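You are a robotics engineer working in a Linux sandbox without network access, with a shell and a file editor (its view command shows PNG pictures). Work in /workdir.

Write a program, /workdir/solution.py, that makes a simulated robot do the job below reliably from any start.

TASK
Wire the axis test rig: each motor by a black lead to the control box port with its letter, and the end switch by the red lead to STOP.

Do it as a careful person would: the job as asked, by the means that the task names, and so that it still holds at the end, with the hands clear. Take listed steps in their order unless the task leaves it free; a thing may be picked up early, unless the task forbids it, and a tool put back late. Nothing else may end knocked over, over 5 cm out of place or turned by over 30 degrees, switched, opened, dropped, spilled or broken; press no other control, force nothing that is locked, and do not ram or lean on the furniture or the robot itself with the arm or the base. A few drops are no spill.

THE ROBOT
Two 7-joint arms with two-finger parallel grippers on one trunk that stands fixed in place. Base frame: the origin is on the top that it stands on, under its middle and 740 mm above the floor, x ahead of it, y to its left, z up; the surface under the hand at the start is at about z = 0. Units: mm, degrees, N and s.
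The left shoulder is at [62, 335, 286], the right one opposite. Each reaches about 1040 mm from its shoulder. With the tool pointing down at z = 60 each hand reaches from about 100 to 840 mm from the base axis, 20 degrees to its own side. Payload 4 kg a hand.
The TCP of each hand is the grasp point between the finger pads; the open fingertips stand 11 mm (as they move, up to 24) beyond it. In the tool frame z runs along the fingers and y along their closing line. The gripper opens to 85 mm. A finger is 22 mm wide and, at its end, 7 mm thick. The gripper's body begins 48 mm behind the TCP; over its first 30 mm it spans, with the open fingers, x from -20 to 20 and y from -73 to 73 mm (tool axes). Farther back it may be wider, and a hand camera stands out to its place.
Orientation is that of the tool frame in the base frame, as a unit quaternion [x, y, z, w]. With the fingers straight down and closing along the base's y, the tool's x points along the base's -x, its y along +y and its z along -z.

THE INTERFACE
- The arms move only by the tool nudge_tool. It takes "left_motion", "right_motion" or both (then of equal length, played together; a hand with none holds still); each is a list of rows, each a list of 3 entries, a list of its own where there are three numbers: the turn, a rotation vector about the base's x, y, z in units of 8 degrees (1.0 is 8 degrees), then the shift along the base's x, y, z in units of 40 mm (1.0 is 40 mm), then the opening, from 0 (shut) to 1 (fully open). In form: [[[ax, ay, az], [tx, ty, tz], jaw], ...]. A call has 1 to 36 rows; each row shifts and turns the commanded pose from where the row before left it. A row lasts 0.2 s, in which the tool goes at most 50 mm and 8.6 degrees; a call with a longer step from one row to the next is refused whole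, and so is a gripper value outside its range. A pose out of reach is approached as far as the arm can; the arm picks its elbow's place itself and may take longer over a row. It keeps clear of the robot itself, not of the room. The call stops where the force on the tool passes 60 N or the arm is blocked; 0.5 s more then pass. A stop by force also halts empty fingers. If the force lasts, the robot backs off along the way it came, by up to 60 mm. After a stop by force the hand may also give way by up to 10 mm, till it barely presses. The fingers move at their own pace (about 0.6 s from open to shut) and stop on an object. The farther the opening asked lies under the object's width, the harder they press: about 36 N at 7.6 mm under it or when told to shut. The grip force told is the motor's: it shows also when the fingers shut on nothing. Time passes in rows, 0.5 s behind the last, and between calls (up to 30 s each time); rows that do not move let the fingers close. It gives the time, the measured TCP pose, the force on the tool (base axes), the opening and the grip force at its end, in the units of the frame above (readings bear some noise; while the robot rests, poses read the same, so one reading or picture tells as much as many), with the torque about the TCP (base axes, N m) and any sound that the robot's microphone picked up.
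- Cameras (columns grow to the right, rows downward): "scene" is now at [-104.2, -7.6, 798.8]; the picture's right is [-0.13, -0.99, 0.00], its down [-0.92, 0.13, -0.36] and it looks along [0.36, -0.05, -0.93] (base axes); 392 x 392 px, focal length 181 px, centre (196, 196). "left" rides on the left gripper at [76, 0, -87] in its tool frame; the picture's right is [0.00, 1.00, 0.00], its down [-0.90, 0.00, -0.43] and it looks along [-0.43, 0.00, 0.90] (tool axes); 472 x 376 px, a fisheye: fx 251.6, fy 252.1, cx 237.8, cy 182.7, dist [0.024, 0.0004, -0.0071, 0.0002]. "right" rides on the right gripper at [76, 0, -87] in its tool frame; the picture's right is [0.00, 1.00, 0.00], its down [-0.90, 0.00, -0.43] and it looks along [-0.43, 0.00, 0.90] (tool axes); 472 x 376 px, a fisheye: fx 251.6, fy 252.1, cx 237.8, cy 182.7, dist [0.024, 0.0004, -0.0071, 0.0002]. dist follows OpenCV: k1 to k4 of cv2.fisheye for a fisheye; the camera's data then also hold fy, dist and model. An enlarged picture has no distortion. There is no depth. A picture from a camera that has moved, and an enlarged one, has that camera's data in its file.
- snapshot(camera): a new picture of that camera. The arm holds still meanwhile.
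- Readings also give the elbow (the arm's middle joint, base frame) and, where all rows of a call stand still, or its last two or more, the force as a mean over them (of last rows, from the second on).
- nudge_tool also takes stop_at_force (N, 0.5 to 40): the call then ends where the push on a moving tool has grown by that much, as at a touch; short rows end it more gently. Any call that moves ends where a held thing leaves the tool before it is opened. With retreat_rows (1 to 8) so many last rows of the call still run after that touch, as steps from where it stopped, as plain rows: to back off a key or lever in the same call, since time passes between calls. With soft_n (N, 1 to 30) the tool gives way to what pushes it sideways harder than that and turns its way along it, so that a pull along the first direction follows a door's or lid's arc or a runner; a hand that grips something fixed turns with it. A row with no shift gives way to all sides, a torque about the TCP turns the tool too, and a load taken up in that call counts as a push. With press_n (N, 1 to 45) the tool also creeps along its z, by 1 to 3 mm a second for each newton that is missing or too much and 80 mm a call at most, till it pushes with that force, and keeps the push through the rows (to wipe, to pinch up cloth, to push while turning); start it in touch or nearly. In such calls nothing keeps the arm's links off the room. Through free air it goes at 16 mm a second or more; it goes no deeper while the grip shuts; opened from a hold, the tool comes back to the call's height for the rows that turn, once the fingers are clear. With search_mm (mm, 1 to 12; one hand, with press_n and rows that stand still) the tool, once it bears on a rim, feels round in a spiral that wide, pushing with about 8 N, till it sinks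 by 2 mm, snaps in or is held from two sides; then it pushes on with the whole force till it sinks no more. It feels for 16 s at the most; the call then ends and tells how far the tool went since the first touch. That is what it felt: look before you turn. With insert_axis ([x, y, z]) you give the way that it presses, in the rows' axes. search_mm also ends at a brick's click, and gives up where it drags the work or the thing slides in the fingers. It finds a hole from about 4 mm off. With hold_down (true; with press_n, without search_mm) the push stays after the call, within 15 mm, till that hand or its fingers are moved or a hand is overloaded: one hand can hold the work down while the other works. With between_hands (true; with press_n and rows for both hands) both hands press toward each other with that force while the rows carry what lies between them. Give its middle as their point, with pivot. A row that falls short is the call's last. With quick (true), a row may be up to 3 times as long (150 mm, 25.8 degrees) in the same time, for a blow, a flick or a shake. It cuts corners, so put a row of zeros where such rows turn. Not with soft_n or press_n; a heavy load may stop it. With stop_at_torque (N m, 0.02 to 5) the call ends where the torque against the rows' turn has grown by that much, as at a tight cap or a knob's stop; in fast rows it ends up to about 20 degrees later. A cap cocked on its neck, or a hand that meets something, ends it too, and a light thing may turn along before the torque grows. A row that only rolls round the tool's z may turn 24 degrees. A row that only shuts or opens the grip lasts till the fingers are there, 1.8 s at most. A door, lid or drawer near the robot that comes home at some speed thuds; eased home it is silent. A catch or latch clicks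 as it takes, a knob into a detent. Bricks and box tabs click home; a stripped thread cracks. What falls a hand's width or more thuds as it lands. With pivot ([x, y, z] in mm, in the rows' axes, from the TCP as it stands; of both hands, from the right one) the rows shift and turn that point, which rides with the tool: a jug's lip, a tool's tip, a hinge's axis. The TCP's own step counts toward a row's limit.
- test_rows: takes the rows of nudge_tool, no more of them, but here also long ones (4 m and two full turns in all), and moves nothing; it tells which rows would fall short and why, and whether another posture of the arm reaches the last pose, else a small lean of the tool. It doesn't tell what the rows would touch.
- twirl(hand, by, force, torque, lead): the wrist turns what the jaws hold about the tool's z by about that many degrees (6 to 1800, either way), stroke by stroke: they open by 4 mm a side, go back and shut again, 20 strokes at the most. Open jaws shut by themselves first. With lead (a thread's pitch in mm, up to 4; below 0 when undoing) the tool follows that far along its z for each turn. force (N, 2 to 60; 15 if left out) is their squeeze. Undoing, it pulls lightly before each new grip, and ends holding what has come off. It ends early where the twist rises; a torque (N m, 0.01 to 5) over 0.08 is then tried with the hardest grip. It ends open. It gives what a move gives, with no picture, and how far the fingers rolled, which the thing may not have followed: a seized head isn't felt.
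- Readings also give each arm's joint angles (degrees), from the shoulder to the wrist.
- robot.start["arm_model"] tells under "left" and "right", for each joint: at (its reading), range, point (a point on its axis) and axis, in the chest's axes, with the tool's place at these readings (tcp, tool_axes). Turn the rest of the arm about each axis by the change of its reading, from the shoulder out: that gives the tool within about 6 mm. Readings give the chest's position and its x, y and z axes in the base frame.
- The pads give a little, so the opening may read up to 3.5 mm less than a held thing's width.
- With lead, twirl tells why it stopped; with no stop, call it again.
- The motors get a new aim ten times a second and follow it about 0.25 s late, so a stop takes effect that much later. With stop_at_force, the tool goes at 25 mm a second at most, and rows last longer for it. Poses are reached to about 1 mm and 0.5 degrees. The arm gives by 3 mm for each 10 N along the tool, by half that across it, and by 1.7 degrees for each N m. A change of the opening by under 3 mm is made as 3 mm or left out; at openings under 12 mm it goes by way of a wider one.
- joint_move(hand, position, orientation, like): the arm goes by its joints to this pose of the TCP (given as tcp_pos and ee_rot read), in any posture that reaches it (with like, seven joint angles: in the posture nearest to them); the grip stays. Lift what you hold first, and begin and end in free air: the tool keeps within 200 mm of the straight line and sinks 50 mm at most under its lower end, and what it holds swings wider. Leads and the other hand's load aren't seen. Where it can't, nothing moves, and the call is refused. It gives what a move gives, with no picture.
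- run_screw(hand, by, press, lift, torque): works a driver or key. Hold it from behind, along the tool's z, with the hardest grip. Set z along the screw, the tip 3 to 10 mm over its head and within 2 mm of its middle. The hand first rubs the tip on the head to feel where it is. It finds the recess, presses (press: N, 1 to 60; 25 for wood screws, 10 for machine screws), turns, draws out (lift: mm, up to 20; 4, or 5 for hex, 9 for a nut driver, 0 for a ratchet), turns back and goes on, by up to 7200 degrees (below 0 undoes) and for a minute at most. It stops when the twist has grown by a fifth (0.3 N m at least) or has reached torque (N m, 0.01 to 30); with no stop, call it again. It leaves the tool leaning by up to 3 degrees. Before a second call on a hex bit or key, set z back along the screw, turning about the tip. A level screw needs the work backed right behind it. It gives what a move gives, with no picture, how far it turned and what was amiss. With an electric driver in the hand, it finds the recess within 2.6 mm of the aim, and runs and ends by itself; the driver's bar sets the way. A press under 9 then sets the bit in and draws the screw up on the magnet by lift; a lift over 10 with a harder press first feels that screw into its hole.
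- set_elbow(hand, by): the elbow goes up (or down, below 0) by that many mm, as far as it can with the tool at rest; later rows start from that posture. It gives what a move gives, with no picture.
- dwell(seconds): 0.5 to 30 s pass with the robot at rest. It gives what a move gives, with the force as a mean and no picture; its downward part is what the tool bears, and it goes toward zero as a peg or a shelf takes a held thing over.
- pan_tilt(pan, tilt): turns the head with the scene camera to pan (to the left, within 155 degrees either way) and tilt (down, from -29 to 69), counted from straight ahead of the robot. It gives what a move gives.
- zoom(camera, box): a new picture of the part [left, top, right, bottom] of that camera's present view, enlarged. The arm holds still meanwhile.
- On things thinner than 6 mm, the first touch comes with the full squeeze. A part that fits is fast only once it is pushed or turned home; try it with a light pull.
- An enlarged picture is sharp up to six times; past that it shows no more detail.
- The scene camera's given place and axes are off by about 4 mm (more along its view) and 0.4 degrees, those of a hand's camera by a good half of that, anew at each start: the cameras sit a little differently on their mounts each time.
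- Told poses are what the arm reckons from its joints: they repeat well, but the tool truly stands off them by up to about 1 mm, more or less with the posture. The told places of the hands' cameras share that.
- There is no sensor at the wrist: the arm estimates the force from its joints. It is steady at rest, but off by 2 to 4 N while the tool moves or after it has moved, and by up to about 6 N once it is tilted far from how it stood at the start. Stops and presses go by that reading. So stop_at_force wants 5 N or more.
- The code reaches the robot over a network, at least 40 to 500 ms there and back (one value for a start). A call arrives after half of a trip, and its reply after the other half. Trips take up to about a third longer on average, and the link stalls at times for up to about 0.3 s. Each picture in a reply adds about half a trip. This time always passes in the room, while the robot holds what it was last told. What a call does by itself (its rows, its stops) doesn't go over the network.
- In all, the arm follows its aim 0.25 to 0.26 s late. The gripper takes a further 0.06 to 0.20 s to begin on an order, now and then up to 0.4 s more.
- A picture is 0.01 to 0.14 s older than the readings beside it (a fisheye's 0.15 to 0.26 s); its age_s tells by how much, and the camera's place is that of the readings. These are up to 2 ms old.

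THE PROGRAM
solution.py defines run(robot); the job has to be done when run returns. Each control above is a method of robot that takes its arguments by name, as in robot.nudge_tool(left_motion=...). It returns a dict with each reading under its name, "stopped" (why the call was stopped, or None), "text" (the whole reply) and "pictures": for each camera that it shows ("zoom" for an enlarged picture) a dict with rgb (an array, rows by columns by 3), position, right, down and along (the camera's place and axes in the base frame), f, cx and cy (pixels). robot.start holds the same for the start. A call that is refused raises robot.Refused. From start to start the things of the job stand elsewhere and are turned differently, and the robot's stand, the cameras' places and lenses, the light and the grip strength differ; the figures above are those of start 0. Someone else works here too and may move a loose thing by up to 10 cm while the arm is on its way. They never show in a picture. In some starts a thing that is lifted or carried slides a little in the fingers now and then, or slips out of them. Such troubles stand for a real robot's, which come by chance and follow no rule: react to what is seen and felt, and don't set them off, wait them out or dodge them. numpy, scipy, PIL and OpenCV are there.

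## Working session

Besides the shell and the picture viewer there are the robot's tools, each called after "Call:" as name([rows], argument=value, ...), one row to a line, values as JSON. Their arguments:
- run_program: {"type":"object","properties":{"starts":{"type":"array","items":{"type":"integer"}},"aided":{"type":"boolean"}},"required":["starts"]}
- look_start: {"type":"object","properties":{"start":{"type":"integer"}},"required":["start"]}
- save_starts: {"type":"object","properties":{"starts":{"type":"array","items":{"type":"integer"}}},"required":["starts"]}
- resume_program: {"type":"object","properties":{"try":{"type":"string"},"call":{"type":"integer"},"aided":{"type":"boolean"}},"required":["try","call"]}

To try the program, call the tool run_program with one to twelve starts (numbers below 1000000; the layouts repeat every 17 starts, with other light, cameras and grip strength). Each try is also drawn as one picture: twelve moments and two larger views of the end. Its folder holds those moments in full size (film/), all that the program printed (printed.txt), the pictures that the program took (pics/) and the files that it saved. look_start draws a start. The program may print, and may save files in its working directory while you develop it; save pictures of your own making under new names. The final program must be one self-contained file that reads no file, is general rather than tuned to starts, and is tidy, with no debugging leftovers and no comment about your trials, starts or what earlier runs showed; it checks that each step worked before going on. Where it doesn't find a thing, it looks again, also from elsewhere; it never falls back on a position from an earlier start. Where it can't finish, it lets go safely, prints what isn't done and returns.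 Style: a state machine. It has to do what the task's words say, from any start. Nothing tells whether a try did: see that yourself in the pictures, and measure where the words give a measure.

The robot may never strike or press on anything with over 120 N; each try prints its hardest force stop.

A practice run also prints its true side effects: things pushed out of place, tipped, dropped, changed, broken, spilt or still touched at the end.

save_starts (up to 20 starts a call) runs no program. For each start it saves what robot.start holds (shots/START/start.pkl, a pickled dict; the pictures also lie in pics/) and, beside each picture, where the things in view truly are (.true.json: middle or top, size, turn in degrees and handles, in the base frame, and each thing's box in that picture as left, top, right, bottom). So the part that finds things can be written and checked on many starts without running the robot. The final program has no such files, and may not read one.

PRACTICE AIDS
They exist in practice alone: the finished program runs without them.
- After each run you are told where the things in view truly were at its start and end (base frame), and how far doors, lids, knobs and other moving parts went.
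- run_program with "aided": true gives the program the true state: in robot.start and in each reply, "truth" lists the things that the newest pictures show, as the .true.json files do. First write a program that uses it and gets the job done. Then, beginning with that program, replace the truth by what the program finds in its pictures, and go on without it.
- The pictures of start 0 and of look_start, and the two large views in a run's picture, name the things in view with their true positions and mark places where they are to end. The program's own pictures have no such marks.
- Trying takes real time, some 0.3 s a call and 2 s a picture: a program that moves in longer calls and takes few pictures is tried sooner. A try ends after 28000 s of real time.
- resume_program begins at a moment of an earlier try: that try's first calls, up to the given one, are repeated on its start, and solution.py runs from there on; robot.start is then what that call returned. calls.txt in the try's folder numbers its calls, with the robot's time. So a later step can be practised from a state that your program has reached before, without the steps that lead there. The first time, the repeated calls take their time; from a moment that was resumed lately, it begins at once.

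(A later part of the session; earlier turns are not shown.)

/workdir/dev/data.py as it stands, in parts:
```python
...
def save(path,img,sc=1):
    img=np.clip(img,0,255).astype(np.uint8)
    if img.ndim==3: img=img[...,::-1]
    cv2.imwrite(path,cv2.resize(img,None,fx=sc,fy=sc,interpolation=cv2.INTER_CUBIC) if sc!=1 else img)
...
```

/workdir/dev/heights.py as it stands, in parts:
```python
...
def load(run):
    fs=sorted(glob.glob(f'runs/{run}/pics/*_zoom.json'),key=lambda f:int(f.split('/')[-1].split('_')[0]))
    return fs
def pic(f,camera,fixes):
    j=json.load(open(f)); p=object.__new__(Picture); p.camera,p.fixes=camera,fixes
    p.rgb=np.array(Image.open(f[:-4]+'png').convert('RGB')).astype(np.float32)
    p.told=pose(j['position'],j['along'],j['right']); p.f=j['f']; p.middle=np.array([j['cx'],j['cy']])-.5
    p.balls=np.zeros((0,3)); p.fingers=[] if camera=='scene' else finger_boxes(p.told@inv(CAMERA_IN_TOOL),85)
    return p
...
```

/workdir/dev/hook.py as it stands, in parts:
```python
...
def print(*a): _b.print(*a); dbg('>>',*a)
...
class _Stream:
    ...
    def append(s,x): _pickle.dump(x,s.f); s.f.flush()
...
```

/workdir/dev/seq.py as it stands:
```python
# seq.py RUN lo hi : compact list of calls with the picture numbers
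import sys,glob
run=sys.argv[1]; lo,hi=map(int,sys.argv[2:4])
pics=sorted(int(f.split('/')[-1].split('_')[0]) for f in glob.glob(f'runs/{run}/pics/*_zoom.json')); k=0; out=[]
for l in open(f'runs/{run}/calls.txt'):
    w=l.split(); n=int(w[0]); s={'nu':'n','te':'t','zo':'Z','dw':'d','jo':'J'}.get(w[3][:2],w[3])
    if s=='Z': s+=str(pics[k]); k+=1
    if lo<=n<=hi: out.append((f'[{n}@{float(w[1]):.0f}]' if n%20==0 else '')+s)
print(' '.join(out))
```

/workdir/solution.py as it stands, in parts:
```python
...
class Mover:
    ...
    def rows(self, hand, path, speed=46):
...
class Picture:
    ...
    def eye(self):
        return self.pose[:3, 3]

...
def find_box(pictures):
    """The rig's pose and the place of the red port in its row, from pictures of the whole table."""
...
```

```bash
cd /workdir && cmp solution.py dev/solution_055.py && cmp solution.py runs/056_start220/solution.py && cat > dev/verify55.py <<'E'
import numpy as np, json, glob, cv2
from PIL import Image
D={
227:((185,72,-79),[((174,34,79),(258,55,67)),((235,173,67),(188,-37,79)),((147,175,79),(247,114,68)),((269,-4,67),(151,103,61))]),
228:((178,52,-83),[((248,31,67),(165,15,79)),((242,91,67),(148,158,79)),((234,150,67),(174,-57,79)),((146,85,61),(257,-28,67))]),
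229:((192,108,-88),[((261,81,67),(175,71,79)),((170,215,79),(259,141,67)),((257,200,67),(177,0,79)),((163,143,61),(263,21,67))]),
230:((345,-158,119),[((413,-245,79),(300,-217,67)),((329,-270,67),(310,-55,79)),((271,-164,67),(344,-118,79)),((387,-177,61),(243,-112,67))]),
231:((172,19,-87),[((161,-89,79),(235,113,67)),((241,-7,67),(157,-17,79)),((238,53,67),(150,127,79)),((142,54,61),(245,-67,67))]),
215:((213,56,-100),[((275,14,67),(189,23,79)),((214,165,79),(285,74,67)),((177,-47,79),(296,133,67)),((192,96,61),(265,-45,67))]),
216:((204,47,-85),[((274,24,67),(190,10,79)),((268,84,67),(176,153,79)),((263,143,67),(196,-62,79)),((173,80,61),(280,-36,67))]),
217:((202,81,-77),[((277,68,67),(195,44,79)),((164,184,79),(265,127,67)),((210,-26,79),(252,186,68)),((169,113,61),(289,10,68))]),
218:((191,4,-100),[((252,-36,68),(167,-28,79)),((192,114,79),(263,23,67)),((156,-99,79),(273,82,67)),((170,45,61),(243,-95,67))]),
219:((167,56,-85),[((148,134,79),(239,62,67)),((157,-10,79),(242,1,67)),((235,121,67),(162,-81,79)),((142,62,61),(246,-58,67))]),
220:((195,88,-74),[((268,78,67),(188,48,79)),((236,193,67),(208,-20,79)),((252,136,67),(149,187,79)),((284,21,67),(159,115,61))])}
def strip(f,j,R,o,bands):
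    im=np.array(Image.open(f[:-4]+'png').convert('RGB')); rows=[]
    for (y0,y1,z) in bands:
        X,Y=np.meshgrid(np.arange(-150,150,.72),np.arange(y0,y1,-.72)); P=np.stack([X,Y,0*X+z],-1)@R.T+o-j['position']
        u=j['f']*(P@j['right'])/(P@j['along'])+j['cx']; v=j['f']*(P@j['down'])/(P@j['along'])+j['cy']
        rows.append(cv2.remap(im,np.float32(u),np.float32(v),cv2.INTER_CUBIC))
    return np.concatenate(rows)
tiles=[];ends=[]
for s,((x,y,a),leads) in D.items():
    c,n=np.cos(np.radians(a)),np.sin(np.radians(a)); R=np.array([[c,-n,0],[n,c,0],[0,0,1]]); o=np.array([x,y,0])
    print(s,sorted(sorted([tuple(((np.array(p)-o)@R).round().astype(int).tolist()) for p in l],key=lambda p:-p[1]) for l in leads))
    fs=sorted(glob.glob(f'runs/05[56]_start{s}/pics/*_zoom.json'),key=lambda f:int(f.split('/')[-1].split('_')[0]))
    def best(fs,eye):
        js=[(f,json.load(open(f))) for f in fs]
        return min(js,key=lambda e:np.linalg.norm((np.array(e[1]['position'])-o-[0,0,50])@R-eye))
    t=strip(*best(fs[:16],[0,-130,200]),R,o,((85,25,56),(-65,-100,12))); cv2.putText(t,str(s),(2,16),0,.6,(255,255,0),2); tiles.append(t)
    t=strip(*best(fs[-8:],[0,-130,300]),R,o,((120,-130,56),)); cv2.putText(t,str(s),(2,16),0,.6,(255,255,0),2); ends.append(t)
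for T,name in ((tiles,'a'),(ends,'b')):
    T.append(0*T[0]); Image.fromarray(np.concatenate([np.concatenate(T[k:k+3],1) for k in range(0,12,3)])).save(f'dev/{name}.png')
E
python dev/verify55.py
```

```text
227 [[(-90, 68, 67), (108, -18, 79)], [(-29, 69, 68), (-108, -18, 79)], [(31, 68, 67), (35, -18, 79)], [(91, 68, 67), (-37, -27, 61)]]
228 [[(-90, 68, 67), (108, -17, 79)], [(-31, 68, 67), (-109, -17, 79)], [(29, 67, 67), (35, -17, 79)], [(89, 69, 67), (-37, -28, 61)]]
229 [[(-90, 68, 67), (107, -19, 79)], [(-31, 68, 67), (-108, -18, 79)], [(29, 68, 67), (36, -18, 79)], [(89, 68, 67), (-36, -28, 61)]]
230 [[(-90, 68, 67), (107, -19, 79)], [(-30, 68, 67), (-109, -17, 79)], [(31, 68, 67), (35, -19, 79)], [(90, 67, 67), (-37, -28, 61)]]
231 [[(-91, 68, 67), (107, -17, 79)], [(-30, 68, 67), (-109, -16, 79)], [(30, 68, 67), (35, -17, 79)], [(90, 68, 67), (-37, -28, 61)]]
215 [[(-90, 68, 67), (108, -18, 79)], [(-30, 68, 67), (-108, -18, 79)], [(31, 68, 67), (37, -18, 79)], [(90, 69, 67), (-36, -28, 61)]]
216 [[(-90, 67, 67), (108, -17, 79)], [(-31, 67, 67), (-108, -19, 79)], [(29, 68, 67), (36, -17, 79)], [(89, 68, 67), (-36, -28, 61)]]
217 [[(-91, 72, 68), (106, -16, 79)], [(-31, 72, 67), (-109, -14, 79)], [(30, 70, 67), (34, -15, 79)], [(89, 69, 68), (-39, -25, 61)]]
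218 [[(-91, 67, 67), (108, -17, 79)], [(-31, 68, 67), (-109, -18, 79)], [(29, 67, 68), (36, -18, 79)], [(88, 68, 67), (-37, -28, 61)]]
219 [[(-59, 73, 67), (136, -17, 79)], [(0, 72, 67), (-79, -12, 79)], [(61, 70, 67), (65, -16, 79)], [(120, 69, 67), (-8, -24, 61)]]
220 [[(-90, 68, 67), (107, -17, 79)], [(-30, 68, 67), (-108, -17, 79)], [(30, 67, 67), (37, -18, 79)], [(89, 67, 67), (-36, -27, 61)]]
```

View /workdir/dev/a.png

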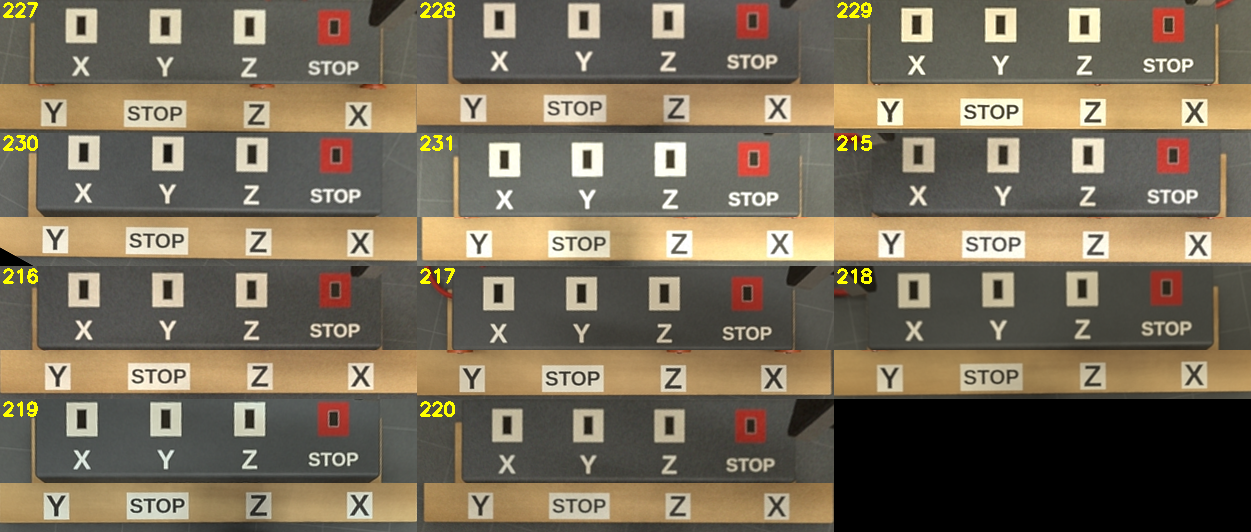

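View /workdir/dev/b.png

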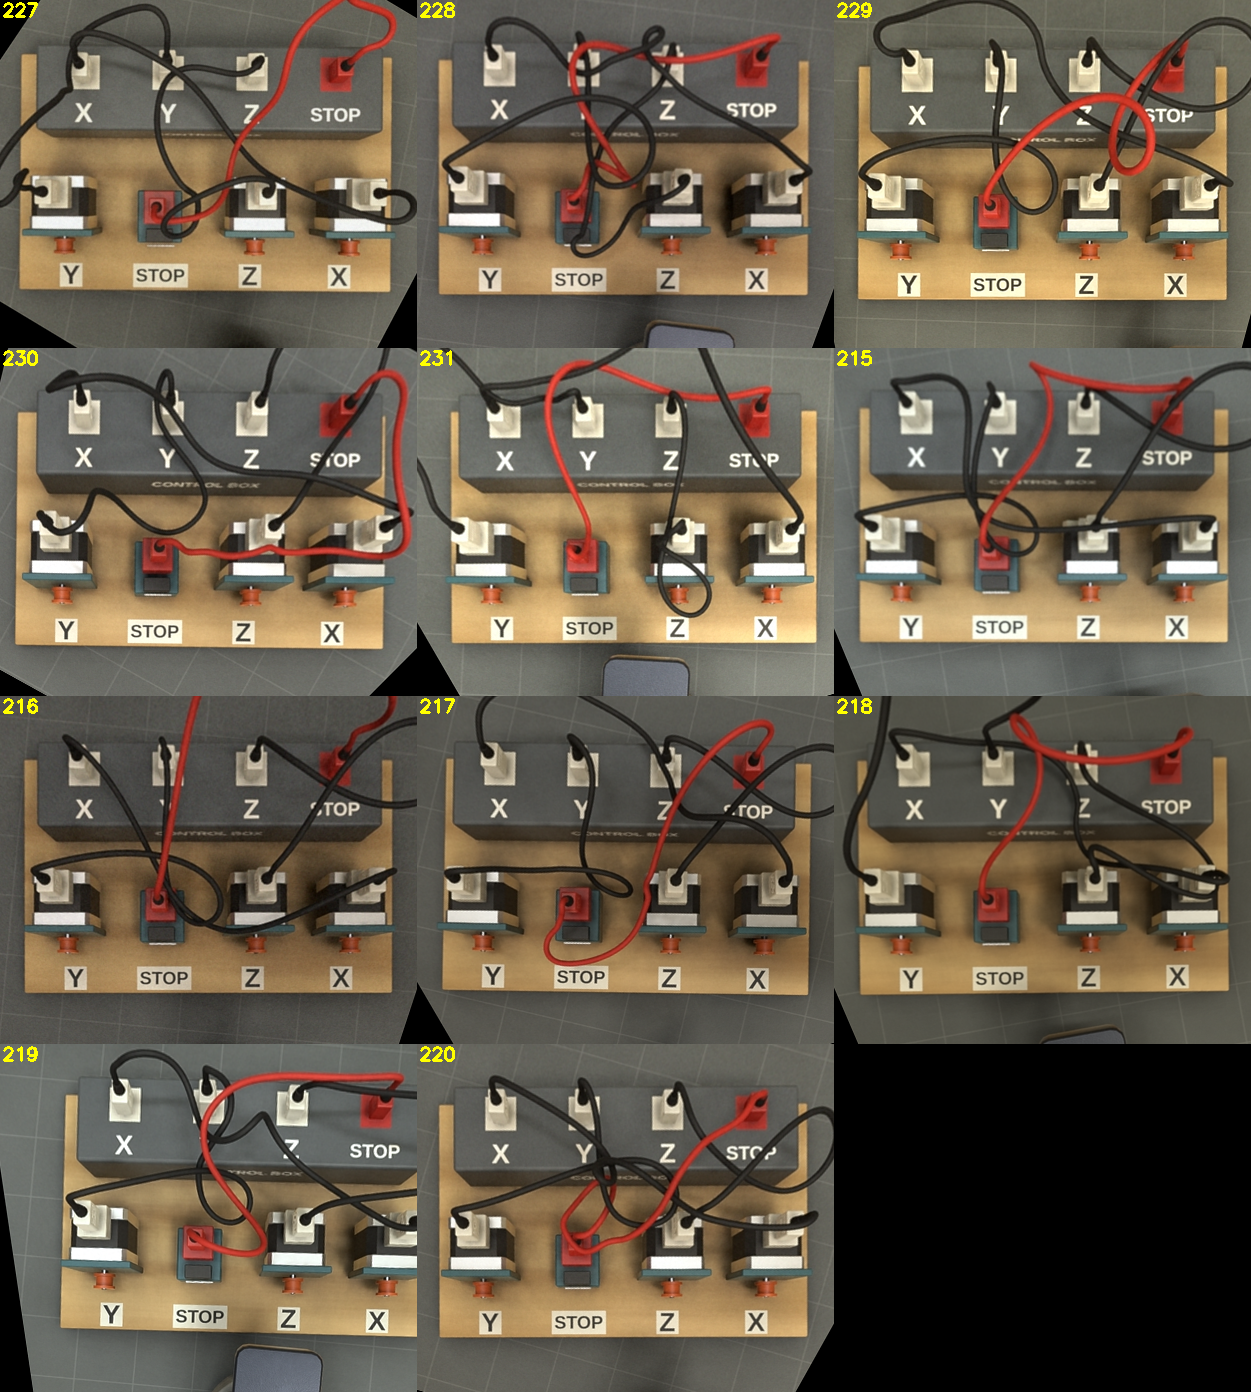

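```bash
cd /workdir && cat > dev/when.py <<'E'
import sys; sys.argv=sys.argv[:1]
exec(open('dev/heights.py').read().split("if __name__")[0])
fs=load('056_start219'); fixes={c:np.eye(4) for c in ('scene','left','right')}
num=lambda f:int(f.split('/')[-1].split('_')[0])
sc=[json.load(open(f))['position'][2]>700 for f in fs]; k=0
while k<len(fs)-5:
    if all(sc[k:k+6]):
        T,_=find_box([pic(f,'scene',fixes) for f in fs[k:k+6]])
        print(num(fs[k]),None if T is None else (T[:2,3].round(0),round(float(np.degrees(np.arctan2(T[1,0],T[0,0]))))));k+=6
    else: k+=1
E
python dev/when.py; python dev/seq.py 056_start219 0 200 | fold -w 220; python dev/lint.py solution.py; grep -nE "dbg|show\(|open\(|truth|pickle|imwrite|\.save|TODO|trial|earlier run" solution.py; grep -n "^import\|^from" solution.py; cat runs/05[56]_start*/printed.txt | sort | uniq -c
```

```text
6 (array([161.,  56.]), -85)
62 (array([161.,  56.]), -85)
127 (array([161.,  56.]), -85)
163 (array([168.,  51.]), -84)
239 (array([161.,  56.]), -85)
298 (array([161.,  56.]), -85)
329 (array([161.,  56.]), -85)
407 (array([161.,  56.]), -85)
464 (array([161.,  56.]), -85)
497 (array([161.,  56.]), -85)
582 (array([167.,  25.]), -86)
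588 (array([167.,  25.]), -86)
633 (array([167.,  25.]), -86)
689 (array([167.,  22.]), -85)
718 (array([167.,  22.]), -85)
795 (array([169.,  23.]), -86)
J t n d Z6 Z7 Z8 Z9 Z10 Z11 Z12 t n d Z17 t n d Z22 [20@28]t n J n d Z30 t n d Z35 t n J n d Z42 t n d Z47 [40@63]t n d Z52 t n d Z57 t n d Z62 Z63 Z64 Z65 Z66 Z67 t n d [60@98]Z73 n d Z76 n t n t d Z83 n n n n n t n t d
 Z96 [80@146]n d Z100 n n t n d Z107 Z108 n n n n t n d Z117 Z118 n [100@184]t n t n n d Z127 Z128 Z130 Z131 Z132 Z133 t n d Z138 Z139 n n d [120@224]n n n n n n n n n t n n n t n n d Z163 Z164 Z165 [140@268]Z166 Z167 Z1
68 t n d Z173 n d Z176 n t n t d Z182 n n n n [160@297]n t n n J n d Z196 Z197 n n n n t n d Z206 Z207 n t [180@334]n t n n t n d Z218 Z219 n d n n n n n n n t n [200@392]n
attrs never read set()
attrs unknown set()
1326:    def best_of(self, hand, trials, count):
1327:        """Traces sets of paths, one to each meeting pose. Gives for each pose the best worth and trial,
1330:        for k, (q, paths, bonus) in enumerate(trials):
1357:                trials = []
1363:                    trials += [(q, paths, worth) for q in branches]
1364:                worth, _, q = self.best_of(taker, trials, len(starts))
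1380:        trials = []
1385:            trials += [(q, paths, cord_worth(ways, grip.frame, self.anchor) - 0.3 * long_way) for q in postures]
1386:        giving, which, q = self.best_of(giver, trials, len(goals))
1392:        return [(worth[k], trials[which[k]][0], route([lead_in[-1], goals[k]], which[k] >= len(postures)), taker_q[k])
14:import contextlib
15:import itertools
16:from dataclasses import dataclass
18:import cv2
19:import numpy as np
20:from numpy.linalg import inv, norm
21:from scipy import ndimage, optimize
22:from scipy.spatial.transform import Rotation
     11 All leads are wired.
      3 carry: the arm can't take the plug to the socket
      1 fetch: the fingers missed the stray lead
      2 hand_over: the plug is not to be made out in the fingers
      1 hand_over: the plug slipped out of the fingers
      1 measure: there is no plug where one was seen
      1 pick_up: the left arm did not arrive (stopped in row 2 (left hand): the held thing left the tool; the commanded pose is now the measured one)
      1 pick_up: the left arm did not arrive (stopped in row 3 (left hand): the held thing left the tool; the commanded pose is now the measured one)
      2 pick_up: the plug has been moved
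```

```bash
cd /workdir && python dev/seq.py 056_start219 430 560 | fold -w 220; python dev/crop.py 056_start219 170 40 60 190 497 590 900 250
```

```text
n n d n n n n n n n [440@878]n t n n n t n n d Z497 Z498 Z499 Z500 Z501 Z502 J n d Z506 n [460@921]d Z509 n t n t d Z516 n n n n n t n n J n d Z528 [480@958]Z529 n n n n t n d Z537 Z538 n t n t n n t n d Z549 [500@1001]Z
550 n d n n n n n n n t n n n t n n n n t [520@1038]n n t n n t n n J n d Z582 Z583 Z584 Z585 Z586 Z587 Z588 Z589 Z590 [540@1077]Z591 Z592 Z593 Z594 t n d Z598 t n d Z603 J n d Z607 t n d Z611 [560@1101]t
7
```

View /workdir/dev/a.png

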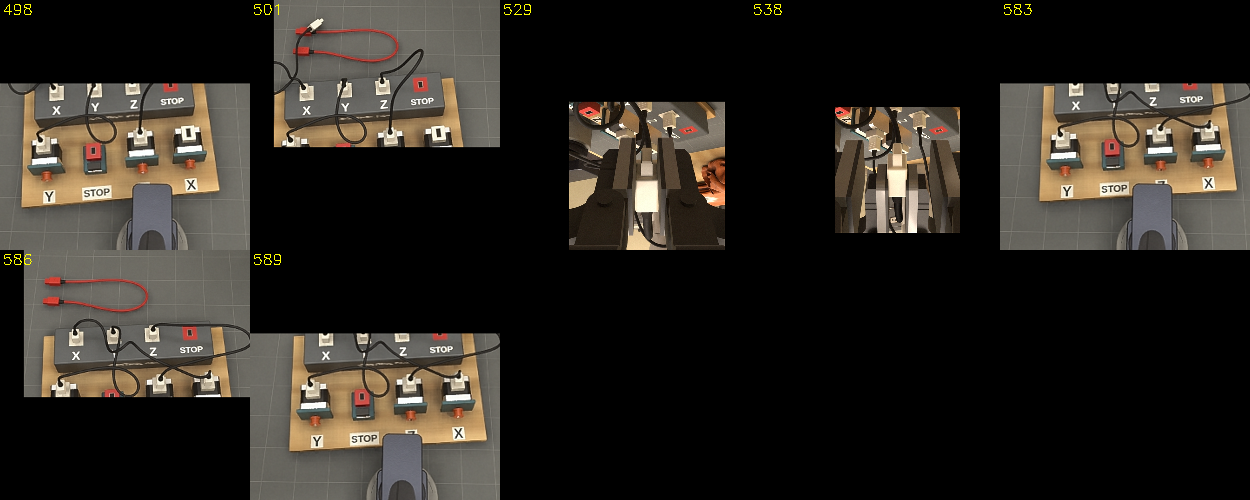

